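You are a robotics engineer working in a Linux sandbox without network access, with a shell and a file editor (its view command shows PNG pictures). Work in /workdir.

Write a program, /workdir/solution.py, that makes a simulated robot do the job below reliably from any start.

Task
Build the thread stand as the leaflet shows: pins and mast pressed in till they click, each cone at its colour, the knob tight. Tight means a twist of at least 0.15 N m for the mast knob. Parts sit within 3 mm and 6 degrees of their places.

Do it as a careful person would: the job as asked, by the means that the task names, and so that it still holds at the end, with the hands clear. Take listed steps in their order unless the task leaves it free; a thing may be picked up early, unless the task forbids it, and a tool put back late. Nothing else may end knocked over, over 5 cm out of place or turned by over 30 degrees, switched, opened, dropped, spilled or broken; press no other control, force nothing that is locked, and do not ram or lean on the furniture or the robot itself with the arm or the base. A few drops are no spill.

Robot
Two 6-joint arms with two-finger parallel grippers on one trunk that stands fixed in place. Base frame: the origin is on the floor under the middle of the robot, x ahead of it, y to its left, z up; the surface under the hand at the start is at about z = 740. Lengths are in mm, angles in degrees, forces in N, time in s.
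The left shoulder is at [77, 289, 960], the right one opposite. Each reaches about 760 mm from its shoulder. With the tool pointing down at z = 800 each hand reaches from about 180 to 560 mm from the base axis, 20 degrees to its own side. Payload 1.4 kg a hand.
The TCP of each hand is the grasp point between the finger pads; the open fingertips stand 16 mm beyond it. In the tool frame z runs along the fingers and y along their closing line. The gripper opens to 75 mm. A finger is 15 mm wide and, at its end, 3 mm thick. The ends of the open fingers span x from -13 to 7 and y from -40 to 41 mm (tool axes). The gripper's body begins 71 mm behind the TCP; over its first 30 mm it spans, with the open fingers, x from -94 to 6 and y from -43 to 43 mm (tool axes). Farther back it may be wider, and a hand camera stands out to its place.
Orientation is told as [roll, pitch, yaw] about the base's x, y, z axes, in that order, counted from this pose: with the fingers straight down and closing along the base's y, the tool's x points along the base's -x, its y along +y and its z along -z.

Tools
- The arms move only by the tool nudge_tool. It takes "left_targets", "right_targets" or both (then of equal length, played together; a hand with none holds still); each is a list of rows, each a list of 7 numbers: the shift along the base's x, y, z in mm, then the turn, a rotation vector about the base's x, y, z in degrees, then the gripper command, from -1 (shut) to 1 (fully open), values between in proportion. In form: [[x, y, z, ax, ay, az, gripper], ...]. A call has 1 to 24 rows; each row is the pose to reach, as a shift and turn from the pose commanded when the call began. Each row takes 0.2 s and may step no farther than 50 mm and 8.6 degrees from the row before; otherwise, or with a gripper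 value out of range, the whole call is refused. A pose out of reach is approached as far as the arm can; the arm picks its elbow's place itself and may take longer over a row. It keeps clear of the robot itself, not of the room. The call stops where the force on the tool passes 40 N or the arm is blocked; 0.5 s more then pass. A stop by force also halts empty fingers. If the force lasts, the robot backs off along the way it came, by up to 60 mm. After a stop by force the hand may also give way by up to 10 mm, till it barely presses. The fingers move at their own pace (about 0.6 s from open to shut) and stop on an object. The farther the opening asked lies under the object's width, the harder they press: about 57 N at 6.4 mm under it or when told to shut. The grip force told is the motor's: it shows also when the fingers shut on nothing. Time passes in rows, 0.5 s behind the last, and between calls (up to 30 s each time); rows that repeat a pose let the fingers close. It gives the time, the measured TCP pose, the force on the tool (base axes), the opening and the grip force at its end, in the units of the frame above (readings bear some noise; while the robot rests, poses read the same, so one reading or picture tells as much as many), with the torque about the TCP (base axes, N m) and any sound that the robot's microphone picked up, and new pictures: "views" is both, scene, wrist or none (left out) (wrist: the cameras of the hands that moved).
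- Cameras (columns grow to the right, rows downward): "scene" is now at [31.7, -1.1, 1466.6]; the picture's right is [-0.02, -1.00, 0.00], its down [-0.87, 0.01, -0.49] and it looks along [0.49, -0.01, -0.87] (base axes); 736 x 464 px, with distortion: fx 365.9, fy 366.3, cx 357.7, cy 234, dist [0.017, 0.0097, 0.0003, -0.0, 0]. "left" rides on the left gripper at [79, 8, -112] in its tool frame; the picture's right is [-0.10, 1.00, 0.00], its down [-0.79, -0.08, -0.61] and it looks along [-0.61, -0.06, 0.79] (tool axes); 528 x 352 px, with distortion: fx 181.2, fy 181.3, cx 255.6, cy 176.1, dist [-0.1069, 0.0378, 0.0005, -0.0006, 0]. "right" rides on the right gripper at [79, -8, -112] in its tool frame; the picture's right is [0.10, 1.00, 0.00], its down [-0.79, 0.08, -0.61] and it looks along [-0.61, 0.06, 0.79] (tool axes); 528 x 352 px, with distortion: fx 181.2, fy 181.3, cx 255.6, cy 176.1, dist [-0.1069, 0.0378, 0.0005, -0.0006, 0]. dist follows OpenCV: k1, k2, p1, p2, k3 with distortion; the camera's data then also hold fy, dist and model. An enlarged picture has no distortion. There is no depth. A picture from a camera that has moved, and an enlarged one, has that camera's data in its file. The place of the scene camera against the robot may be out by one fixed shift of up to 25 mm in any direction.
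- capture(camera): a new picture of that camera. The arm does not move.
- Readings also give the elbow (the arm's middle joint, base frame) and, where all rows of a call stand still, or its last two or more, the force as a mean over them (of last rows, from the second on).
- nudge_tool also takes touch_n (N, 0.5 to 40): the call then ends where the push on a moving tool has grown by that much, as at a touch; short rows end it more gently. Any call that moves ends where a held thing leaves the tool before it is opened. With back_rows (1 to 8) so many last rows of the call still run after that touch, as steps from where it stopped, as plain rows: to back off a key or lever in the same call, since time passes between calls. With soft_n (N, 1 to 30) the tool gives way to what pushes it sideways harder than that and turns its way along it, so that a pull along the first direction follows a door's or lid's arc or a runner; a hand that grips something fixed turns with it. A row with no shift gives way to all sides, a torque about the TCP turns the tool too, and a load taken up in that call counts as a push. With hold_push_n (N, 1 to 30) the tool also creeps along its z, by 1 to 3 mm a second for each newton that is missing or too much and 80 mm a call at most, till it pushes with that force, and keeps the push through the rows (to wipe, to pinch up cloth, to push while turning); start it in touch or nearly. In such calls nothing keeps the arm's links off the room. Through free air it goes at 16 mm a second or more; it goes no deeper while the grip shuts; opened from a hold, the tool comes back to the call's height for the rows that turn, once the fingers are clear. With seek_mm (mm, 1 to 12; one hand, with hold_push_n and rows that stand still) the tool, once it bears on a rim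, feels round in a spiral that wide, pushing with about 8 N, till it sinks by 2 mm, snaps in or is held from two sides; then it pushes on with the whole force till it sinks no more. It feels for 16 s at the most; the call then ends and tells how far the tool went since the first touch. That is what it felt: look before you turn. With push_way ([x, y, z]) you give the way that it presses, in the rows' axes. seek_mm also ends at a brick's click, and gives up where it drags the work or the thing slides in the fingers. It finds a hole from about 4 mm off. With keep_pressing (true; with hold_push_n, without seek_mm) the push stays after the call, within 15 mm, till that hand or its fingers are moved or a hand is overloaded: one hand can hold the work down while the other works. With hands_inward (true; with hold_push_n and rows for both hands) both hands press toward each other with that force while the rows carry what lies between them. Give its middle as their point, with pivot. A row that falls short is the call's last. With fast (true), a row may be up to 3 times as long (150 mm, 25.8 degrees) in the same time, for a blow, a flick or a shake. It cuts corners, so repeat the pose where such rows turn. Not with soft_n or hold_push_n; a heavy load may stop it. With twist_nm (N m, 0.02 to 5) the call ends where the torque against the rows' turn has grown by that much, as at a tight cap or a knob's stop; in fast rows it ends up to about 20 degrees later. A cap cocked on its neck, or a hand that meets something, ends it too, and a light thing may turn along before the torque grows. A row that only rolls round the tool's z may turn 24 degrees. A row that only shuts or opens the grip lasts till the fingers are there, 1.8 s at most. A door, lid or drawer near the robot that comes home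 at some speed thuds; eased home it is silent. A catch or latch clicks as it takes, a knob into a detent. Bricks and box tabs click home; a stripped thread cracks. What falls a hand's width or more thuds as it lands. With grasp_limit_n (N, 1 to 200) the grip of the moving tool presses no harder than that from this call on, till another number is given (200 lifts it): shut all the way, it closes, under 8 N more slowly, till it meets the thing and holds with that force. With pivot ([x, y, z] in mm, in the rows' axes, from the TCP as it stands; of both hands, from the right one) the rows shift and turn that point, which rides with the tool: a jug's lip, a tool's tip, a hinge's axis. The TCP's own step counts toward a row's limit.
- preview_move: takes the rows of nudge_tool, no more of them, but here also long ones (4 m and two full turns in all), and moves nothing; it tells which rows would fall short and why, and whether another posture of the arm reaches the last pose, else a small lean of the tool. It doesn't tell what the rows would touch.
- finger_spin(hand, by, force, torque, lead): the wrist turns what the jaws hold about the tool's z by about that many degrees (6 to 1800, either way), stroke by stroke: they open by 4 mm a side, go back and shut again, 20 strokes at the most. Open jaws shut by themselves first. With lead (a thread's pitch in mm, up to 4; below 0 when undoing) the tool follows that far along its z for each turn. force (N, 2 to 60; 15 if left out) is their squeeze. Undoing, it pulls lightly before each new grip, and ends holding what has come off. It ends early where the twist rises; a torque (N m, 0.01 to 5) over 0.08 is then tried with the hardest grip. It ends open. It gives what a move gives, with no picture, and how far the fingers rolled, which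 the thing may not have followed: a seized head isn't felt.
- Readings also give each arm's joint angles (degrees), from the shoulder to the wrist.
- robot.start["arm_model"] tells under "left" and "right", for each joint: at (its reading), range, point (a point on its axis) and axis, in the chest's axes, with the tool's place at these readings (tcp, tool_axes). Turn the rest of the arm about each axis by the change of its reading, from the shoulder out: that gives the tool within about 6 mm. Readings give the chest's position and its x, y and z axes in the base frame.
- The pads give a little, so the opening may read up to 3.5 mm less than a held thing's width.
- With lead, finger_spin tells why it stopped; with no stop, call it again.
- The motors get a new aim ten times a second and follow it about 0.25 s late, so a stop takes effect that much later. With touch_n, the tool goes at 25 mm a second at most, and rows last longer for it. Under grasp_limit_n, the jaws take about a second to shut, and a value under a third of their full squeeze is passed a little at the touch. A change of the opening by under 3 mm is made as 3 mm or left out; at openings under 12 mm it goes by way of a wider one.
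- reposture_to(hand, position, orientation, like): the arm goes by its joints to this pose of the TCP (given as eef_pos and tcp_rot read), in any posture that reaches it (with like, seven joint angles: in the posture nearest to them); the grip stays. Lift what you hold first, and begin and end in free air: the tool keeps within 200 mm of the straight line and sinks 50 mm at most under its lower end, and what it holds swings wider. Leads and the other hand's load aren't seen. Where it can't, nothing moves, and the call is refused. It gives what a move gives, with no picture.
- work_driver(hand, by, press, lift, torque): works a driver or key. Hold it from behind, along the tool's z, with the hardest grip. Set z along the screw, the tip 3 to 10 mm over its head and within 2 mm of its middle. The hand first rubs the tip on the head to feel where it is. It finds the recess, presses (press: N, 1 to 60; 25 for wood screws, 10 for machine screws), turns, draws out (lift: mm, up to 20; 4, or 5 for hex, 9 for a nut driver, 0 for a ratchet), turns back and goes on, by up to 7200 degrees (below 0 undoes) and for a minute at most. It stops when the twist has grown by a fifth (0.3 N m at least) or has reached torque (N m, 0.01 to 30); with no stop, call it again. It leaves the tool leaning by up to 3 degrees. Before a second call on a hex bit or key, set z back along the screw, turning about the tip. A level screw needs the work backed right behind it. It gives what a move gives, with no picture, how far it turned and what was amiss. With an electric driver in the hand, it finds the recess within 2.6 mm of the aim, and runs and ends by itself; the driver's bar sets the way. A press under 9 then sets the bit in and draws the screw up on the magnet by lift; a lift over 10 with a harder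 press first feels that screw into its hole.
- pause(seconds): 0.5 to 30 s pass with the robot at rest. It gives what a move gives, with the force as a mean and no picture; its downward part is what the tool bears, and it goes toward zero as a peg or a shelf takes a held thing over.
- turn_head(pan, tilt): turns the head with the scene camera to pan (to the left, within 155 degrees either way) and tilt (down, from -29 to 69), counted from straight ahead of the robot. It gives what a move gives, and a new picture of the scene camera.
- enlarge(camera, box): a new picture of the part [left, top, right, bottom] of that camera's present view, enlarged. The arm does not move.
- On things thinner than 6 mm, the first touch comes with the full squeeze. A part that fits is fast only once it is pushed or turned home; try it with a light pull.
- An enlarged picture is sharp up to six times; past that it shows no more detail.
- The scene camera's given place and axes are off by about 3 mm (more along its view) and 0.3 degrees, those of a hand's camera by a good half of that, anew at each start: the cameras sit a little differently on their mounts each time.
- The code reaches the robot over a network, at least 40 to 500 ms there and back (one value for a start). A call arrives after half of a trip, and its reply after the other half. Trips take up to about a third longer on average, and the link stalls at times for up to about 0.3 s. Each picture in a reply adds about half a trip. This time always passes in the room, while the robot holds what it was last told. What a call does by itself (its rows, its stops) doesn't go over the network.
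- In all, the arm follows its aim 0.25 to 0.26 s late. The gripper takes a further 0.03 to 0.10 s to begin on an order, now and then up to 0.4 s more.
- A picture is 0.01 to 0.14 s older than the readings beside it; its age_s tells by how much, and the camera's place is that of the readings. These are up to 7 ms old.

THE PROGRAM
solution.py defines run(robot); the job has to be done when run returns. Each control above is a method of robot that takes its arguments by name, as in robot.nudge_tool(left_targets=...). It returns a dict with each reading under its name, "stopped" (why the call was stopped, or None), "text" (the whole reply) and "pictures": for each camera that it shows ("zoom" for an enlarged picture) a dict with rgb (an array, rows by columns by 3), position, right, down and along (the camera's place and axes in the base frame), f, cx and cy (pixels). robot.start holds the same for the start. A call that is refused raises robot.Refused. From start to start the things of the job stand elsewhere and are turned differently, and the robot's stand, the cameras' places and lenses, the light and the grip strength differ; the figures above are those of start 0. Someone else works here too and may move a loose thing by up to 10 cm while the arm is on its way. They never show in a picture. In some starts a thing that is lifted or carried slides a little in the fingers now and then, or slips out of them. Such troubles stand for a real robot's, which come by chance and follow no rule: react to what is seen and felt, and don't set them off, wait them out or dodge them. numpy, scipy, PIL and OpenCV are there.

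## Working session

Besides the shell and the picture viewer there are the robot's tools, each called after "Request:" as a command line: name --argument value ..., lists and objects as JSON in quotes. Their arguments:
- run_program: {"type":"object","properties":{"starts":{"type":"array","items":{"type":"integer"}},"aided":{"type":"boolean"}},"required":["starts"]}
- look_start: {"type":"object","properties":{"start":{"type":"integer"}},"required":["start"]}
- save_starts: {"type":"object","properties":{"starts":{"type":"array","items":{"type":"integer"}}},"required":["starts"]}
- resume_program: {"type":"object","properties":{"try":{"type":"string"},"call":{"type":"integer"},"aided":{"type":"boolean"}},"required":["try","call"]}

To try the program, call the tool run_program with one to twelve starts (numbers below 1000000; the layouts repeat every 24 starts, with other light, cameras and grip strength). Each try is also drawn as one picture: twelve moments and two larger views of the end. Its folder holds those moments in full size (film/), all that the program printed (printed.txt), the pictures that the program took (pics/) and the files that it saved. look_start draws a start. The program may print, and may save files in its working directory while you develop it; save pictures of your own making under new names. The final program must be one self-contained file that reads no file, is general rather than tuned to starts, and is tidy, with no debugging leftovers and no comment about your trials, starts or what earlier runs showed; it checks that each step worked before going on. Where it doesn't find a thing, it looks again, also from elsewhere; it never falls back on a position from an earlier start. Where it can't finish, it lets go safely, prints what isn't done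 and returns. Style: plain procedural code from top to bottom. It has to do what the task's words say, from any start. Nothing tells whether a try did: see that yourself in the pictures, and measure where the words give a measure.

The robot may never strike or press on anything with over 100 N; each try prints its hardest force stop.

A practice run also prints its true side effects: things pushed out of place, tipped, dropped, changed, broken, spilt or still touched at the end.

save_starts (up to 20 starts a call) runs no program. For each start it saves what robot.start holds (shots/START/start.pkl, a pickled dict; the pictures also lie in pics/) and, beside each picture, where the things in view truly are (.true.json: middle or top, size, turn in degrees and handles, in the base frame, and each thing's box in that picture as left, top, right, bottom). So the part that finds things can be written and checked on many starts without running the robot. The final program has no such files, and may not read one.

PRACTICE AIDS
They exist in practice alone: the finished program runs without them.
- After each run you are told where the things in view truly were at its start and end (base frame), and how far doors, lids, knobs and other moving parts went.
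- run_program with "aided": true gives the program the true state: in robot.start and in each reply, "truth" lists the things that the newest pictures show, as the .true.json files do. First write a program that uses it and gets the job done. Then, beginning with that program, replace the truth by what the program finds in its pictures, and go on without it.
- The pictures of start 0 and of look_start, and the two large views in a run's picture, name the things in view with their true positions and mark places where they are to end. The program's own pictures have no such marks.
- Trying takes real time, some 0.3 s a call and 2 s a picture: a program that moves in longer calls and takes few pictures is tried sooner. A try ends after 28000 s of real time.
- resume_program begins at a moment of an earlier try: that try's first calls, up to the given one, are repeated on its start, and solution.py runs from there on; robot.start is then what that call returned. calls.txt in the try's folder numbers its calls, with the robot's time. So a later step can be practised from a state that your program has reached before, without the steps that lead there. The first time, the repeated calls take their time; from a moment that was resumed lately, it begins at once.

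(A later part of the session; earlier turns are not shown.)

View /workdir/dev/a.png

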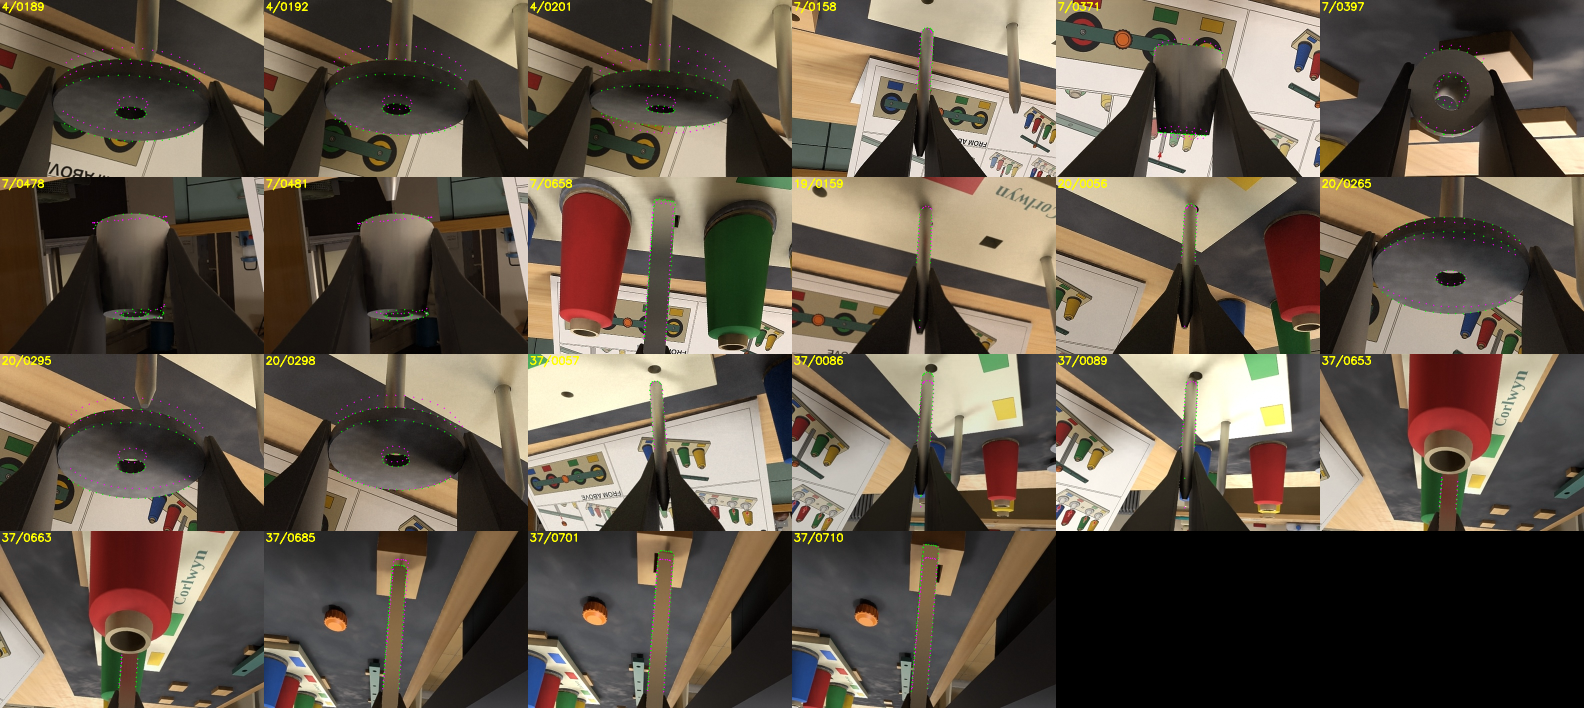

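```bash
cd /workdir/dev; wc -l src/*.py; cat build.sh; cat src/05_dev.py src/10_head.py src/20_arms.py
```

```text
    94 src/05_dev.py
   112 src/10_head.py
   195 src/20_arms.py
   167 src/30_cameras.py
   239 src/40_shapes.py
   194 src/50_base.py
   314 src/60_parts.py
   157 src/70_plan.py
   383 src/80_handling.py
   100 src/85_survey.py
   157 src/88_knob.py
   140 src/90_job.py
  2252 total
#!/bin/bash
# build.sh main.py : dev build;  build.sh final : clean build
cd /workdir/dev
if [ "$1" = final ]; then cat src/[1-9]*.py | grep -v '#DEV' > ../solution.py
else cat src/10_head.py src/05_dev.py $(ls src/[2-9]*.py) "$@" > ../solution.py; fi
python3 -m py_compile ../solution.py; rm -rf ../__pycache__
import pickle, time
import numpy as np, cv2
np.set_printoptions(precision=1, suppress=True, linewidth=220)
LOGF = []
def log(*a):
    if not LOGF: LOGF.append(open('log.txt', 'w'))
    t = S.get('reading', {}).get('time', 0)
    print(f'[{S.get("calls",0)} {t:.0f}s]', *[round(float(x), 2) if isinstance(x, (float, np.floating)) else x for x in a], file=LOGF[0], flush=True)
def dump(name, view, *edge_sets):
    im = np.ascontiguousarray(view['rgb'][:, :, ::-1])
    for k, e in enumerate(edge_sets):
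        if len(e):
            for p in project(view, e[:, :3]): cv2.circle(im, tuple(np.round(np.clip(p,-999,9999)).astype(int)), 1 if k else 0, [(255, 0, 255), (0, 255, 0), (0, 0, 255)][k % 3], -1)
    cv2.imwrite(f'{S.get("calls",0):04d}_{name}.jpg', im, [1, 88])
def drawn(thing, view, pose=None):
    t = thing if pose is None else dict(thing, pose=pose)
    e = placed(outline(t, view['pose'][0], 3), t['pose']); return e[visible(view, e, [thing])]
def pack(v):
    if v is None: return None
    if 'jpg' not in v: v['jpg'] = cv2.imencode('.jpg', v['rgb'], [1, 96])[1]
    if 'blocked' in v and 'png' not in v: v['png'] = cv2.imencode('.png', v['blocked'])[1]
    return {k: x for k, x in v.items() if k not in ('image', 'hsv', 'even', 'rgb', 'blocked')}
def unpack(v):
    if v is None: return None
    v = dict(v); v['rgb'] = cv2.imdecode(v['jpg'], 1); v['image'] = cv2.GaussianBlur(v['rgb'].astype(np.float32) / 255, (0, 0), .6)
    v['blocked'] = cv2.imdecode(v['png'], 0) if 'png' in v else hand_mask(v) if v.get('camera') in HANDS and not isinstance(S[v['camera']]['holds'], int) else np.zeros(v['rgb'].shape[:2], np.uint8)
    return v
def keep(name, view, **more):
    ix = lambda t: next((i for i, p in enumerate(S['parts']) if p is t), None)
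    light = lambda t: {k: (pack(x) if k == 'view' else x) for k, x in t.items()}
    st = {k: S[k] for k in S if k not in ('robot', 'truth', 'second')}
    st['fixed'] = [light(t) for t in S['fixed']]; st['parts'] = [light(t) for t in S['parts']]; st['head'] = pack(S['head'])
    st['reading'] = {k: x for k, x in S['reading'].items() if k not in ('pictures', 'arm_model')}
    for h in HANDS: st[h] = dict(S[h], holds=ix(S[h]['holds']), lens=pack(S[h]['lens']))
    if 'thing' in more: more['thing'] = ix(more['thing'])
    if 'second' in more: more['second'] = pack(more['second'])
    pickle.dump(dict(S=st, view=pack(view), **more), open(f'{S.get("calls",0):04d}_{name}.pkl', 'wb'))
def restore(data, robot=None):
    d = pickle.load(open(data, 'rb')) if isinstance(data, str) else pickle.loads(data); S.clear(); S.update(d['S']); S['head'] = unpack(S['head'])
    for t in S['fixed'] + S['parts']:
        t['view'] = unpack(t.get('view'))
        for k, x in dict(last_seen=None, handled=False, home=False, done=False, failures=0, hunts=0).items(): t.setdefault(k, x)
    for h in HANDS: S[h]['lens'] = unpack(S[h]['lens']); S[h]['holds'] = None if S[h]['holds'] is None else S['parts'][S[h]['holds']]
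    S['second'] = unpack(d.get('second'))
    if robot is not None: S['robot'] = Spy(robot)
    return unpack(d['view']), (S['parts'][d['thing']] if d.get('thing') is not None else None)
def note(what, *a):
    if what in ('settle', 'travel', 'say'): log(what, *a)
    if what == 'locate':
        view, edges, spread, x, share, count = a
        log('locate', view['camera'], 'WIDE' if spread > 1 else '', x, share, count)
    if what == 'located' and not a[0]['located']: log('locate FAILED'); dump('nolocate', a[0], marks_in(a[0]))
    if what == 'before':
        name, thing, views = a; S['was'] = thing['pose']
        keep(name, views[0], thing=thing, **({'second': views[1]} if name == 'held' and len(views) > 1 else {}))
    if what == 'after':
        name, thing, views, share, hand = a; t = inverse(tool(hand)) if name == 'held' else (np.zeros(3), EYE3)
        log(name, tint_of(thing), difference(compose(t, thing['pose']), compose(t, S['was'])), share, 'ev', evidence(views[0], thing), 'w', opening(hand))
        for k, view in enumerate(views[:1 + (name == 'held')]): dump(name + 'H' * k, view, drawn(thing, view, S['was']), drawn(thing, view))
    if what == 'state': state(*a)
    if what == 'look':
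        hand, thing = a
        if thing['kind'] in STEEL: p = held_pose(hand); v = close_up(hand, p[0], 30); dump('gauge', v, drawn(thing, v, p))
    if what == 'press':
        hand, force, goal, give = a; r = S['reading']; q = read_angles(hand)
        state(hand, f'press {force}', goal)
        _, J = jacobian(lambda x: difference(forward(hand, x), forward(hand, q)), q)
        tau = np.degrees(J[:3].T @ r[hand + '_force']) / 1000 + J[3:].T @ r[hand + '_ft_torque']
        log('   lead', joints(hand, S[hand]['command'])[0] - q, 'tau', tau, 'off', q - joints_for(hand, goal)[0])
    if what == 'plan':
        m = a[0]; h = m['hand']
        one = lambda t: f"tilt {np.degrees(np.arccos(-t[1][2,2])):.0f} margin {reach_margin(h,t):.0f} J {joints_for(h,t)[0].round()}"
        log('==== PLAN', tint_of(m['thing']), h, m['cost'], 'from', (m['thing']['pose'][0] - S['base'][0]).round(), 'up' if is_upright(m['thing']) else 'LYING', 'to', (m['place'][0] - S['base'][0]).round(), 'last' if m['last'] else 'VIA', 'grip', compose(inverse(m['thing']['pose']), m['take'])[0], one(m['take']), '>', one(m['give']), f'cpu {time.process_time():.0f}')
    if what == 'found':
        thing, view, score = a; log('found', tint_of(thing), score, *([(thing['pose'][0] - S['base'][0]).round(), thing['pose'][1][:, 2]] if thing['pose'] else []))
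    if what == 'view':
        name, view, things = a; dump(name, view, *[np.vstack([drawn(t, view) for t in things if t['pose'] is not None] + [np.zeros((0, 12))])]); keep(name, view)
class Spy:
    def __init__(s, robot): s.r = robot; s.start = robot.start; s.Refused = robot.Refused
    def __getattr__(s, name):
        def call(**kw):
            S['calls'] = S.get('calls', 0) + 1
            r = getattr(s.r, name)(**kw)
            if name == 'nudge_tool':
                with open('trace.pkl', 'ab') as f: pickle.dump((S['calls'], kw, {k: x for k, x in r.items() if k not in ('pictures', 'text', 'truth')}, {h: (S[h]['command'], S[h]['shoulder']) for h in HANDS}), f)
            if 'truth' in r: S['truth'] = r['truth']
            known = ('time', 'left_', 'right_', 'chest', 'head', 'left joints', 'right joints')
            extra = [l for l in r['text'].split('\n') if not l.startswith(known)]
            if name != 'enlarge' and (extra or r['stopped']): log('  SAYS', name, r['stopped'], '|', ' | '.join(l for l in extra if not r['stopped'] or r['stopped'] not in l))
            return r
        return call
def state(hand, tag='', goal=None):
    r = S['reading']; t = tool(hand)
    log(tag, hand, 'at', t[0], 'miss' if goal else '', difference(t, goal) if goal else '', 'F', r[hand + '_force'], 'T', r[hand + '_ft_torque'], 'w', r[hand + '_gripper_width'], 'g', r[hand + '_grip_force'])
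"""Builds the thread stand of the leaflet with two soft arms.

Everything is measured in pictures.  The head camera finds the base and the parts; the hand cameras
find the base again and so tell where the hands truly are, which the motors' readings do not.
Lengths are in mm, angles in degrees.
"""
import contextlib
import functools
import itertools

import cv2
import numpy as np
from scipy.linalg import block_diag
from scipy.ndimage import gaussian_filter1d

UP = np.array([0., 0., 1.])
EYE3 = np.eye(3)
DOWN = np.diag([-1., 1., -1.])
HANDS = ('left', 'right')

# Heights of the table, the mat on it and the top of the stand's base.
TABLE, MAT, DECK = 740., 751., 769.
PIN_HOLES = (122., 52., -52., -122.)

# The state of a run: the robot, its last reading, both arms and all that has been found.
S = {}


class Trouble(Exception):
    """A step did not work out."""


# ---------------------------------------------------------------- geometry

def turn(vector):
    return cv2.Rodrigues(np.radians(np.asarray(vector, float)))[0]


def turn_of(matrix):
    return np.degrees(cv2.Rodrigues(np.asarray(matrix, float))[0].ravel())


def length(vector):
    return float(np.linalg.norm(vector))


def unit(vector):
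    return vector / max(length(vector), 1e-9)


def heading(vector):
    return float(np.degrees(np.arctan2(vector[1], vector[0])))


def wrapped(angle, period=360.):
    return (angle + period / 2) % period - period / 2


def about_z(angle):
    return turn([0, 0, angle])


def leaning(yaw, tilt):
    """The tool pointing down, its tip swung outward by tilt toward the direction yaw."""
    return about_z(yaw) @ turn([0, -tilt, 0]) @ DOWN


def swing(start, end):
    """The shortest turn that brings one direction onto another."""
    axis = np.cross(start, end)
    return turn(unit(axis) * np.degrees(np.arctan2(length(axis), start @ end)))


def compose(a, b):
    """A pose is a place and three axes; both may be stacks of many."""
    return a[0] + (a[1] @ np.asarray(b[0], float)[..., None])[..., 0], a[1] @ b[1]


def inverse(a):
    back = np.swapaxes(a[1], -1, -2)
    return -(back @ a[0][..., None])[..., 0], back


def stacked(poses):
    return np.array([pose[0] for pose in poses]), np.array([pose[1] for pose in poses])


def raised(pose, height):
    return pose[0] + height * UP, pose[1]


def shifted(pose, shift):
    return pose[0] + shift, pose[1]


def between(a, b, share):
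    return a[0] + share * (b[0] - a[0]), turn(share * turn_of(b[1] @ a[1].T)) @ a[1]


def difference(a, b):
    """The shift and the turn that lead from pose b to pose a."""
    return np.r_[a[0] - b[0], turn_of(a[1] @ b[1].T)]


def displaced(pose, step):
    return pose[0] + step[:3], turn(step[3:]) @ pose[1]


def jacobian(function, x, step=1e-3):
    value = function(x)
    return value, np.stack([(function(x + step * e) - value) / step for e in np.eye(len(x))], -1)


# ---------------------------------------------------------------- the arms

UPPER_ARM, FOREARM, FOREARM_BEND, WRIST = 264., 252.24, 13.76, 74.
TCP_FROM_WRIST = np.array([44., 0., 166.3])
JOINT_LOW = np.array([-140., -80., 2., -88., 2., -118.])
JOINT_HIGH = np.array([140., 115., 175., 88., 178., 118.])
JOINT_PLAY = np.array([.05, .27, .12, .52, .52, .55])

# Spread of the errors of a reading: six joint offsets, a shift, the camera's mount (shift and turn)
# and a remainder (shift and turn) that holds only near the present posture.
ERROR_SPREAD = np.array([.6, .6, .6, 3, 3, 3, 15, 15, 15, .4, .4, .4, .3, .3, .3, .7, .7, .7, .17, .17, .17])

# What play in the joints or a load can add to that remainder.
SLACK = np.r_[np.zeros(15), 3, 3, 3, .8, .8, .8]


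def side_of(hand):
    return 1. if hand == 'right' else -1.


def other(hand):
    return 'left' if hand == 'right' else 'right'


def shoulder(hand):
    return S[hand]['shoulder']


def joints(hand, pose):
    """The joint angles for a read pose, and how far the arm is stretched between shoulder and wrist."""
    side = side_of(hand)
    x, y, z = np.moveaxis(pose[0] - pose[1] @ TCP_FROM_WRIST - shoulder(hand), -1, 0)
    azimuth = np.arctan2(y, x)
    ahead, left, up = np.moveaxis(pose[1], (-2, -1), (0, 1))
    outward = np.cos(azimuth) * ahead + np.sin(azimuth) * left
    across = np.cos(azimuth) * left - np.sin(azimuth) * ahead
    sway = -np.arcsin(np.clip(across[2], -1, 1))
    pitch = np.arctan2(outward[2], up[2]) % (2 * np.pi)
    roll = np.arctan2(across[0], across[1])
    out, high = np.hypot(x, y) - 20 - WRIST * np.sin(pitch), z - WRIST * np.cos(pitch)
    stretch = np.hypot(out, high)
    bend = np.arccos(np.clip((stretch ** 2 - UPPER_ARM ** 2 - FOREARM ** 2) / (2 * UPPER_ARM * FOREARM), -1, 1))
    lift = np.arctan2(out, high) - np.arctan2(FOREARM * np.sin(bend), UPPER_ARM + FOREARM * np.cos(bend))
    elbow = bend + np.radians(FOREARM_BEND)
    angles = [side * azimuth, lift, elbow, pitch - lift - elbow, np.pi / 2 + side * sway, side * roll]
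    return np.degrees(np.stack(angles, -1)), stretch


def forward(hand, angles):
    side = side_of(hand)
    slopes = np.radians([angles[1], angles[1] + angles[2] - FOREARM_BEND, angles[1:4].sum()])
    links = np.array([UPPER_ARM, FOREARM, WRIST])
    plane = about_z(side * angles[0])
    axes = plane @ turn([0, angles[1:4].sum(), 0]) @ turn([side * (angles[4] - 90), 0, 0]) @ about_z(side * angles[5])
    wrist = shoulder(hand) + plane @ [20 + links @ np.sin(slopes), 0, links @ np.cos(slopes)]
    return wrist + axes @ TCP_FROM_WRIST, axes


def true_of(hand, read, errors=None):
    """Where the tool truly is at a read pose."""
    e = S[hand]['errors'] if errors is None else errors
    place, axes = forward(hand, joints(hand, read)[0] + e[:6])
    return displaced((place + e[6:9] + axes @ e[9:12], axes @ turn(e[12:15])), e[15:])


def joints_for(hand, true):
    """The joint readings at which the tool truly has a pose, and the arm's stretch there."""
    e = S[hand]['errors']
    place, axes = displaced(true, -e[15:])
    axes = axes @ turn(-e[12:15])
    angles, stretch = joints(hand, (place - e[6:9] - axes @ e[9:12], axes))
    return angles - e[:6], stretch


def reach_margin(hand, true):
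    """What is left to the arm's limits at a pose, in mm of stretch or thirds of a degree."""
    angles, stretch = joints_for(hand, true)
    angular = 3 * np.minimum(angles - JOINT_LOW, JOINT_HIGH - angles).min(-1)
    return np.minimum(np.minimum(512 - stretch, stretch - 170), angular)


def reading(hand):
    roll, pitch, yaw = S['reading'][hand + '_tcp_rot']
    axes = about_z(yaw) @ turn([0, pitch, 0]) @ turn([roll, 0, 0]) @ DOWN
    return np.array(S['reading'][hand + '_eef_pos'], float), axes


def tool(hand):
    return true_of(hand, reading(hand))


def opening(hand):
    return float(S['reading'][hand + '_gripper_width'])


def start_arms():
    for hand in HANDS:
        start = S['robot'].start
        picture = start['pictures'][hand]
        read = reading(hand)
        mount = compose(inverse(read), camera_pose(picture))
        axis = np.array(start['chest position'], float) + start['arm_model'][hand]['point'][0]
        S[hand] = dict(
            shoulder=np.array([axis[0], axis[1], start['chest position'][2]]), command=read, grip=1., holds=None,
            lost=False, errors=np.zeros(21), doubt=np.diag(ERROR_SPREAD ** 2), checked_at=None, lens=picture,
            mount=mount, told_mount=mount)


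def read_angles(hand):
    return joints(hand, reading(hand))[0]


def send(hand, reads, grips=None, views='none', **options):
    """Plays read poses, 24 rows to a call, till something stops the hand; returns the last reply."""
    arm = S[hand]
    grips = [arm['grip']] * len(reads) if grips is None else grips
    for first in range(0, len(reads), 24):
        last = min(first + 24, len(reads)) - 1
        rows = [[float(v) for v in (*difference(reads[k], arm['command']), grips[k])] for k in range(first, last + 1)]
        S['reading'] = reply = S['robot'].nudge_tool(**{hand + '_targets': rows}, views=views, **options)
        S['heard'] += reply['text'].partition('heard:')[2].partition('\n')[0]
        arm['command'], arm['grip'] = reads[last], grips[last]
        if reply['stopped']:
            arm['command'] = reading(hand)
            arm['lost'] = arm['lost'] or 'left the tool' in reply['stopped']
            break
    return reply


def rows_to(start, end, shift=48., angle=8.3):
    step = difference(end, start)
    count = int(np.ceil(max(length(step[:3]) / shift, length(step[3:]) / angle, 1e-6)))
    return [between(start, end, (k + 1) / count) for k in range(count)]


def drive(hand, postures, rest=1, **options):
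    """Commands one set of joint angles after the other, and repeats the last."""
    reads = [S[hand]['command']]
    for angles in postures:
        reads += rows_to(reads[-1], forward(hand, angles))
    return send(hand, reads[1:] + reads[-1:] * rest, **options)


def move(hand, *poses, shift=38., **options):
    """Moves through true poses, with a little more for the joints' friction; returns why it stopped."""
    path = [tool(hand)]
    for pose in poses:
        path += rows_to(path[-1], pose, shift, 7.)
    angles = joints_for(hand, stacked(path))[0]
    return drive(hand, angles[1:] + JOINT_PLAY * np.clip(np.diff(angles, axis=0) / .1, -1, 1), **options)['stopped']


def anchor(hand):
    """In free air the command cannot lie farther off than the joints' friction allows; the rest is sag or drift."""
    angles = read_angles(hand)
    lead = joints(hand, S[hand]['command'])[0] - angles
    S[hand]['command'] = forward(hand, angles + np.clip(lead, -JOINT_PLAY, JOINT_PLAY))


def miss_of(hand, goal, point):
    """The way from a point of the tool to where a pose would have it."""
    return compose(goal, (point, EYE3))[0] - compose(tool(hand), (point, EYE3))[0]


def joint_slopes(hand, angles, point):
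    """How a point of the tool moves with each joint, in mm a degree."""
    return jacobian(lambda a: compose(forward(hand, a), (point, EYE3))[0], angles)[1]


def settle(hand, goal, within=1., point=(0, 0, 0), along=UP, tries=12):
    """Creeps up to a true pose till a point of the tool is near a line through its place, or the tool touches.

    The wrist's joints stick too much for small steps, so these are left to the first three.
    """
    for attempt in range(tries):
        anchor(hand)
        angles, miss = read_angles(hand), miss_of(hand, goal, point)
        askew = length(difference(goal, tool(hand))[3:]) > 1.2 + attempt / 10
        if length(miss - miss[2] * along) < within + attempt / 15 and abs(miss[2]) < 1.5 + attempt / 10 and not askew:
            break
        way = joints_for(hand, goal)[0] - angles
        if not askew:
            way = np.r_[.8 * np.linalg.solve(joint_slopes(hand, angles, point)[:, :3], miss), 0, 0, 0]
        if drive(hand, [angles + way + JOINT_PLAY * np.clip(way / .1, -1, 1)], rest=2, touch_n=10)['stopped']:
            break
    note('settle', hand, attempt, miss - miss[2] * along, miss[2], difference(goal, tool(hand))[3:])  #DEV


def grip_for(width):
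    return float(np.clip(width / 37.5 - 1, -1, 1))


def set_opening(hand, width, **options):
    return send(hand, [S[hand]['command']] * 2, [grip_for(width)] * 2, **options)
```

```bash
cd /workdir/dev; cat src/30_cameras.py src/40_shapes.py
```

```text
# ---------------------------------------------------------------- cameras and edges

GREY = np.array([.33, .34, .33])


def camera_pose(picture):
    axes = np.stack([picture['right'], picture['down'], picture['along']], 1)
    u, _, v = np.linalg.svd(axes)
    return np.array(picture['position'], float), u @ v


def project(view, points, pose=None):
    place, axes = view['pose'] if pose is None else pose
    local = (np.asarray(points, float) - place) @ axes
    depth = np.maximum(local[..., 2], 1.)
    x, y = local[..., 0] / depth, local[..., 1] / depth
    if 'dist' in view:
        r2 = np.minimum(x * x + y * y, 4.)
        k = 1 + r2 * (view['dist'][0] + r2 * view['dist'][1])
        x, y = k * x, k * y
    return np.stack([view['f'] * x + view['cx'], view.get('fy', view['f']) * y + view['cy']], -1)


def in_view(view, points, border=4):
    height, width = view['rgb'].shape[:2]
    pixels = project(view, points)
    ray = np.asarray(points, float) - view['pose'][0]
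    ahead = ray @ view['pose'][1][:, 2] > .4 * np.linalg.norm(ray, axis=-1)
    return ahead & (pixels >= border).all(-1) & (pixels <= [width - 1 - border, height - 1 - border]).all(-1)


def on_level(view, pixels, height):
    """The points at a height that pixels of an undistorted view show."""
    pixels = np.asarray(pixels, float)
    local = np.concatenate([(pixels - [view['cx'], view['cy']]) / view['f'], np.ones(pixels.shape[:-1] + (1,))], -1)
    rays = local @ view['pose'][1].T
    return view['pose'][0] + rays * ((height - view['pose'][0][2]) / np.minimum(rays[..., 2], -.02))[..., None]


def view_of(picture, camera):
    """A picture with its camera's true pose, as far as that is known."""
    view = dict(picture, camera=camera, cx=picture['cx'] - .5, cy=picture['cy'] - .5,
                image=cv2.GaussianBlur(picture['rgb'].astype(np.float32) / 255, (0, 0), .6))
    if camera == 'scene':
        view['pose'] = displaced(camera_pose(picture), S['head_error'])
    else:
        view['read'] = compose(camera_pose(picture), inverse(S[camera]['told_mount']))
        view['pose'] = compose(true_of(camera, view['read']), S[camera]['mount'])
    view['blocked'] = hand_mask(view)
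    return view


def lens_of(camera):
    return S['head'] if camera == 'scene' else S[camera]['lens']


def enlarged(camera, box=None):
    """A sharp picture of a box of a camera's view, or of all of it."""
    height, width = lens_of(camera)['rgb'].shape[:2]
    left, top, right, bottom = (0, 0, width - 1, height - 1) if box is None else box
    wide = min(max(right - left, (bottom - top) * width / height, width / 6), width - 1)
    high = wide * (height - 1) / (width - 1)
    x = np.clip((left + right - wide) / 2, 0, width - 1 - wide)
    y = np.clip((top + bottom - high) / 2, 0, height - 1 - high)
    reply = S['robot'].enlarge(camera=camera, box=[float(v) for v in (x, y, x + wide, y + high)])
    return view_of(reply['pictures']['zoom'], camera)


def close_up(camera, points, margin=10.):
    """A sharp picture that just shows the points, with a margin in mm round them."""
    lens = lens_of(camera)
    pose = displaced(camera_pose(lens), S['head_error']) if camera == 'scene' else compose(tool(camera), S[camera]['mount'])
    points = np.atleast_2d(points)
    pixels = project(lens, points, pose)
    spare = margin * lens['f'] / np.linalg.norm(points - pose[0], axis=1).min()
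    return enlarged(camera, np.r_[pixels.min(0) - spare, pixels.max(0) + spare])


# An edge sample is a row: its point, the way out of the shape, the way along the edge, and the colour
# step expected on the way out (zeros: any step).

def line_edge(start, end, outward, spacing, step=(0, 0, 0)):
    start, end = np.asarray(start, float), np.asarray(end, float)
    count = max(2, int(length(end - start) / spacing))
    points = start + ((np.arange(count) + .7) / (count + .4))[:, None] * (end - start)
    return np.c_[points, np.tile(np.r_[outward, unit(end - start), step], (count, 1))]


def box_edges(x0, x1, y0, y1, z, spacing, step=(0, 0, 0)):
    return np.vstack([line_edge((x0, y0, z), (x1, y0, z), (0, -1, 0), spacing, step),
                      line_edge((x1, y0, z), (x1, y1, z), (1, 0, 0), spacing, step),
                      line_edge((x1, y1, z), (x0, y1, z), (0, 1, 0), spacing, step),
                      line_edge((x0, y1, z), (x0, y0, z), (-1, 0, 0), spacing, step)])


def ring_edge(centre, radius, count, step=(0, 0, 0)):
    angles = (np.arange(count) + .5) * 2 * np.pi / count
    outward = np.c_[np.cos(angles), np.sin(angles), np.zeros(count)]
    return np.c_[centre + radius * outward, outward, np.cross(UP, outward), np.tile(step, (count, 1))]


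def placed(edges, pose):
    place, axes = pose
    return np.c_[edges[:, :3] @ axes.T + place, edges[:, 3:6] @ axes.T, edges[:, 6:9] @ axes.T, edges[:, 9:]]


def edge_normals(view, edges, pose=None):
    pixels = project(view, edges[:, :3], pose)
    along = project(view, edges[:, :3] + .05 * edges[:, 6:9], pose) - pixels
    outward = project(view, edges[:, :3] + .05 * edges[:, 3:6], pose) - pixels
    normals = np.c_[along[:, 1], -along[:, 0]] / np.maximum(np.linalg.norm(along, axis=1), 1e-9)[:, None]
    return pixels, normals * np.where((normals * outward).sum(1) < 0, -1, 1)[:, None]


def find_edges(view, edges, reach, pose=None):
    """Looks across each edge sample, by up to reach pixels: the pixels found, their normals, which were."""
    pixels, normals = edge_normals(view, edges, pose)
    offsets = np.arange(-np.ceil(reach) - 2, np.ceil(reach) + 2.1, .5)
    spots = (pixels[:, None] + offsets[:, None] * normals[:, None]).astype(np.float32)
    colours = cv2.remap(view['image'], spots[..., 0], spots[..., 1], cv2.INTER_LINEAR, borderMode=cv2.BORDER_REPLICATE)
    slopes = 2 * gaussian_filter1d(colours, max(1.6, reach / 5), axis=1, order=1)
    signed = edges[:, 9:].any(1)[:, None]
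    strength = np.where(signed, (slopes * edges[:, None, 9:]).sum(2), .6 * np.linalg.norm(slopes, axis=2))
    before, here, after = strength[:, 3:-5], strength[:, 4:-4], strength[:, 5:-3]
    score = np.where((here >= before) & (here > after) & (here > .008), np.sqrt(np.abs(here)), 0)
    best = (score * np.exp(-.5 * (offsets[4:-4] / reach) ** 2)).argmax(1)
    rows = np.arange(len(edges))
    a, b, c = before[rows, best], here[rows, best], after[rows, best]
    offset = offsets[4:-4][best] + np.clip(.25 * (a - c) / np.minimum(a - 2 * b + c, -1e-9), -.5, .5)
    return pixels + offset[:, None] * normals, normals, score[rows, best] > 0


def fit_edges(scenes, prior, reaches, start=None):
    """Fits numbers with a prior spread (a covariance) to edges in pictures.

    scenes(x) lists (view, edges, camera pose); the reaches are pixels of the sharpest view.  Returns the numbers,
    what the pictures alone tell of them (an information matrix), and the share and the number of the samples
    that lie on an edge.
    """
    stiffness = np.linalg.inv(prior)
    x = np.zeros(len(prior)) if start is None else np.array(start, float)
    told, good = 0 * prior, np.zeros(0, bool)
    for reach in reaches:
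        shown = [scene for scene in scenes(x) if len(scene[1])]
        if not shown:
            break
        sizes = [view['f'] / np.linalg.norm(edges[:, :3] - pose[0], axis=1).min() for view, edges, pose in shown]
        found = [find_edges(view, edges, max(1.5, reach * size / max(sizes)), pose)
                 for (view, edges, pose), size in zip(shown, sizes)]
        pixels, normals, seen = (np.concatenate(part) for part in zip(*found))

        def misses(numbers):
            drawn = np.vstack([project(view, edges[:, :3], pose) for view, edges, pose in scenes(numbers)])
            return ((drawn - pixels) * normals).sum(1)

        miss, slope = jacobian(misses, x)
        scale = max(.35, reach / 4)
        step = np.zeros(len(x))
        for _ in range(6):
            weight = seen / (1 + ((miss + slope @ step) / scale) ** 2) / (2.5 * scale) ** 2
            told = slope.T * weight @ slope
            step = -np.linalg.solve(told + stiffness, slope.T * weight @ miss + stiffness @ x)
        x = x + step
        good = seen & (np.abs(miss + slope @ step) < 1.)
    return x, told, float(good.mean()) if len(good) else 0., int(good.sum())


# ---------------------------------------------------------------- shapes

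# A thing is a dict with its kind and its pose: the middle of its foot, and its axes with z along it.
# It is made of pieces, each from one height to another: round with two radii, or square with two half sides.
SHAPES = {
    'pin': (('round', 0, 2.5, 2.8, 4), ('round', 2.5, 74, 4, 4), ('round', 74, 82, 4, 1.5)),
    'disc': (('round', 0, 4.8, 24.8, 24.8),),
    'holder': (('round', 0, 9.5, 12.5, 12.5), ('round', 9.5, 30.2, 12.5, 9.5)),
    'cone': (('round', 0, 75.5, 24.2, 17.2), ('round', 75.5, 86, 9, 8.5)),
    'mast': (('square', 0, 1.5, 3.7, 5.7), ('square', 1.5, 160.3, 5, 7), ('square', 160.3, 165, 4, 4),
             ('round', 165, 176.5, 3, 3)),
    'bar': (('square', 0, 8, 9, 138),),
    'knob': (('round', 0, 6, 7, 7), ('round', 6, 16.3, 12.7, 12.7), ('round', 16.3, 19.3, 11.5, 7.9)),
    'base': (('square', 0, 18, 45.5, 158),),
    'rack': (('square', 0, 20.4, 14, 82),),
    'block': (('square', 0, 23, 18, 20),),
    'pedestal': (('round', 0, 7, 20, 20),),
    'cleats': (('square', 0, 10, 54, 166),),
    'mat': (('square', 0, 11, 174, 374),),
    'leaflet': (('square', 0, 302, 1, 212),),
    'plate': (('square', 0, 150, 150, 415),),
}

# The mouths of the holes in a thing: at which height, how far along y, and their radius.
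MOUTHS = {
    'disc': ((0, 0, 4.8), (4.8, 0, 4.8)),
    'holder': ((0, 0, 4.4), (30.2, 0, 4.4)),
    'cone': ((0, 0, 14), (86, 0, 6.8)),
    'bar': tuple((z, y, 3.6) for z in (0, 8) for y in PIN_HOLES),
    'knob': ((0, 0, 3.2),),
}


def distance_to(thing, points):
    """How far points lie outside a thing (inside: below zero)."""
    local = (points - thing['pose'][0]) @ thing['pose'][1]
    x, y, z = np.abs(local[..., 0]), np.abs(local[..., 1]), local[..., 2]
    distance = np.inf
    for form, low, high, a, b in SHAPES[thing['kind']]:
        if form == 'round':
            across = np.hypot(x, y) - np.interp(z, (low, high), (a, b))
        else:
            across = np.hypot(np.maximum(x - a, 0), np.maximum(y - b, 0)) + np.minimum(np.maximum(x - a, y - b), 0)
        along = np.maximum(low - z, z - high)
        outside = np.hypot(np.maximum(across, 0), np.maximum(along, 0))
        distance = np.minimum(distance, outside + np.minimum(np.maximum(across, along), 0))
    return distance


def height_of(kind):
    return SHAPES[kind][-1][2]


def is_round(kind):
    return SHAPES[kind][0][0] == 'round'


@functools.cache
def hull_points(kind):
    """Points all over the outside of a thing, in its own axes."""
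    points = []
    for form, low, high, a, b in SHAPES[kind]:
        for share in np.linspace(0, 1, 2 + int((high - low) / 25)):
            z = low + share * (high - low)
            if form == 'round':
                points += list(ring_edge(z * UP, a + share * (b - a), 16 if a > 5 else 8)[:, :3])
            else:
                points += [(x, y, z) for x in (-a, a) for y in np.linspace(-b, b, 2 + int(b / 10))]
    return np.array(points, float)


@functools.cache
def size_of(kind):
    """The radius of a ball that holds a thing."""
    return float(np.linalg.norm(hull_points(kind) - height_of(kind) / 2 * UP, axis=1).max())


def hull_of(thing):
    return hull_points(thing['kind']) @ thing['pose'][1].T + thing['pose'][0]


def point_of(thing, height):
    return thing['pose'][0] + thing['pose'][1][:, 2] * height


def middle_of(thing):
    return point_of(thing, height_of(thing['kind']) / 2)


def outline(thing, eye, spacing):
    """The edges of a thing that show from a place, in its own axes."""
    kind, eye = thing['kind'], (eye - thing['pose'][0]) @ thing['pose'][1]
    edges = []
    for form, low, high, a, b in SHAPES[kind]:
        if form == 'square':
            edges += [box_edges(-a, a, -b, b, z, spacing) for z in (low, high)]
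            edges += [line_edge((x, y, low), (x, y, high), (x, y, 0), spacing) for x in (-a, a) for y in (-b, b)]
            continue
        edges += [ring_edge(z * UP, radius, 4 + int(6.3 * radius / spacing)) for z, radius in ((low, a), (high, b))
                  if kind in ('cone', 'knob') or z in (0, height_of(kind))]
        facing = (a + (b - a) / (high - low) * (eye[2] - low)) / max(length(eye[:2]), 1e-6)
        for side in (-1, 1) if abs(facing) < 1 else ():
            out = about_z(heading(eye) + side * np.degrees(np.arccos(facing)))[:, 0]
            edges.append(line_edge(a * out + low * UP, b * out + high * UP, out, spacing))
    edges += [ring_edge(np.array([0, y, z]), radius, 4 + int(6.3 * radius / spacing)) for z, y, radius in MOUTHS.get(kind, ())]
    edges = np.vstack(edges)
    rays = eye - edges[:, :3]
    steps = 2 * size_of(kind) * .65 ** np.arange(12)[:, None] / np.linalg.norm(rays, axis=1)[:, None, None]
    depth = distance_to(dict(kind=kind, pose=(np.zeros(3), EYE3)), edges[:, None, :3] + steps * rays[:, None])
    return edges[depth.min(1) > -.12]


# A finger's sections from its tip back: z, the least x and the thickness (tool axes).
FINGER = np.array([(16, -9, 3), (0, -18, 7), (-20, -30, 14), (-42, -48, 24), (-60, -56, 26)], float)

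# A finger's outline as its hand's camera sees it: lines from point to point, and the way out along y.
FINGER_OUTLINE = (((4.8, 3.8, 14.8), (4.8, 7.9, -8.2), 1), ((4.8, 9.5, -13.2), (4.8, 15.8, -28.2), 1),
                  ((4.8, 0, 14.8), (-5.7, 0, 14.8), -1), ((-5.7, 0, 14.8), (-25.3, 0, -10.2), -1))

# Boxes round the gripper's body, the wrist and the hand's camera: from and to along the tool's x, y and z.
HAND_BOXES = (((-94, 6), (-55, 55), (-115, -60)), ((-90, 2), (-48, 48), (-240, -115)),
              ((0, 105), (-32, 32), (-145, -90)))


def finger_points(width):
    """Points all over the two fingers, in the tool's axes."""
    points = []
    for z in (16, 8, 0, -10, -20, -31, -42, -52, -60):
        low, thick = (np.interp(-z, -FINGER[:, 0], FINGER[:, k]) for k in (1, 2))
        points += [(x, y + width / 2, z) for x in np.linspace(low, 5, 2 + int(-low / 15)) for y in (0, thick)]
    return np.array(points), np.array(points) * [1, -1, 1]


def hand_balls(hand):
    """Balls (x, y, z, radius) in the tool's axes that cover the shut hand, and how each goes along as it opens."""
    lens, axes = S[hand]['mount']
    camera = lens - 11 * axes[:, 2]
    body = [(x, y, -73, 12) for x in (-84, -64, -44, -24, -4) for y in (-42, -14, 14, 42)]
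    body += [(-44, 0, -112, 32), (-44, 0, -150, 34), (-44, 0, -185, 45), (-85, 0, -105, 18), (*camera, 19)]
    body += [(x, camera[1], -124, 10) for x in (5, 25, 45, 65)]
    fingers = finger_points(0)
    balls = np.vstack([np.c_[np.vstack(fingers), np.zeros(2 * len(fingers[0]))], body])
    return balls, np.r_[np.repeat([.5, -.5], len(fingers[0])), np.zeros(len(body))]


def forearm_points(hand, poses):
    """Points along the forearm and the wrist, for a stack of the tool's poses."""
    first, second, third, fourth = np.radians(joints_for(hand, poses)[0].T[:4])
    slopes = np.stack([second, second + third - np.radians(FOREARM_BEND), second + third + fourth], 1)
    links = np.array([(UPPER_ARM, FOREARM * share, 0) for share in (.4, .6, .8, 1)] + [(UPPER_ARM, FOREARM, WRIST)]).T
    out, azimuth = 20 + np.sin(slopes) @ links, side_of(hand) * first[:, None]
    points = np.stack([out * np.cos(azimuth), out * np.sin(azimuth), np.cos(slopes) @ links], -1)
    return points + shoulder(hand) + S[hand]['errors'][6:9]


def gaps(points, radii, things, far=40.):
    """For each row of balls, the least gap to any of the things, up to far."""
    least = np.full(len(points), float(far))
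    low, high = points.min(1) - radii.max() - far, points.max(1) + radii.max() + far
    for thing in things:
        hull = hull_of(thing)
        rows = np.flatnonzero((low < hull.max(0)).all(1) & (high > hull.min(0)).all(1))
        offsets = np.abs(points[rows] - (hull.max(0) + hull.min(0)) / 2) - np.ptp(hull, axis=0) / 2
        row, column = np.nonzero(np.maximum(np.maximum(offsets[..., 0], offsets[..., 1]), offsets[..., 2]) < radii + far)
        np.minimum.at(least, rows[row], distance_to(thing, points[rows[row], column]) - radii[column])
    return least


def arm_points(hand, poses, widths):
    """The balls of a hand and its forearm in the room, for a stack of poses: their middles and their radii."""
    balls, spread = hand_balls(hand)
    points = balls[:, :3] @ np.swapaxes(poses[1], 1, 2) + poses[0][:, None]
    points += spread[:, None] * (np.reshape(widths, (-1, 1)) * poses[1][:, :, 1])[:, None]
    forearm = forearm_points(hand, poses)
    return np.concatenate([points, forearm], 1), np.r_[balls[:, 3], np.full(forearm.shape[1], 40.)]


def standing_things(without=()):
    held = [S[hand]['holds'] for hand in HANDS]
    return [thing for thing in S['fixed'] + S['parts']
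            if thing['pose'] is not None and not any(thing is t for t in (*without, *held))]


def held_pose(hand, tool_pose=None):
    return compose(tool(hand) if tool_pose is None else tool_pose, S[hand]['holds']['in_hand'])


def bulk(hand, poses):
    """The balls of a hand, its forearm and its load, for a stack of poses: their middles and their radii."""
    points, radii = arm_points(hand, poses, max(opening(hand), 37.5 * (S[hand]['grip'] + 1)))
    held = S[hand]['holds']
    if held is None:
        return points, radii
    load = hull_of(dict(held, pose=held['in_hand'])) @ np.swapaxes(poses[1], 1, 2) + poses[0][:, None]
    return np.concatenate([points, load], 1), np.r_[radii, np.zeros(load.shape[1])]


def hand_mask(view):
    """Marks the pixels that a hand covers: the camera's own, or for the head camera one that holds a thing."""
    mask = np.zeros(view['rgb'].shape[:2], np.uint8)
    for hand in HANDS:
        own = view['camera'] == hand
        if own or (view['camera'] == 'scene' and S[hand]['holds'] is not None):
            eye = S[hand]['mount'] if own else compose(inverse(tool(hand)), view['pose'])
            boxes = [list(itertools.product(*box)) for box in HAND_BOXES[:1 if own else 3]]
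            for piece in (*finger_points(opening(hand)), *boxes):
                corners = np.clip(project(view, piece, eye), -9000, 9000)
                cv2.fillConvexPoly(mask, cv2.convexHull(corners.astype(np.int32)), 1)
            mask = cv2.dilate(mask, np.ones((int(4 * view['f'] / length(eye[0])) | 1,) * 2, np.uint8))
    return mask


def hidden(view, points, without=()):
    """Which points other things or a hand hide in a view."""
    eye = view['pose'][0]
    rays = eye - points
    far = np.linalg.norm(rays, axis=1)
    rays = rays / far[:, None]
    things = [thing for thing in standing_things(without) if thing['kind'] not in ('plate', 'mat', 'cleats', 'pedestal')]
    things += [dict(kind=S[hand]['holds']['kind'], pose=held_pose(hand)) for hand in HANDS
               if S[hand]['holds'] is not None and not any(S[hand]['holds'] is t for t in without)]
    covered = np.zeros(len(points), bool)
    for thing in things:
        size = size_of(thing['kind'])
        closest = ((middle_of(thing) - points) * rays).sum(1)
        near = np.linalg.norm(points + closest[:, None] * rays - middle_of(thing), axis=1) < size + 2
        if near.any():
            steps = np.clip(closest[near, None] + np.arange(-size, size + 3, 3.), 4, far[near, None])
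            gaps = distance_to(thing, points[near, None] + steps[..., None] * rays[near, None]).min(1)
            covered[near] |= gaps < (-.5 if thing['kind'] in ('base', 'disc') else 1.)
    u, v = np.clip(project(view, points), 0, np.array(view['blocked'].shape[::-1]) - 1).astype(int).T
    return covered | (view['blocked'][v, u] > 0)


def visible(view, edges, without=()):
    keep = in_view(view, edges[:, :3])
    keep[keep] = ~hidden(view, edges[keep, :3], without)
    return keep
```

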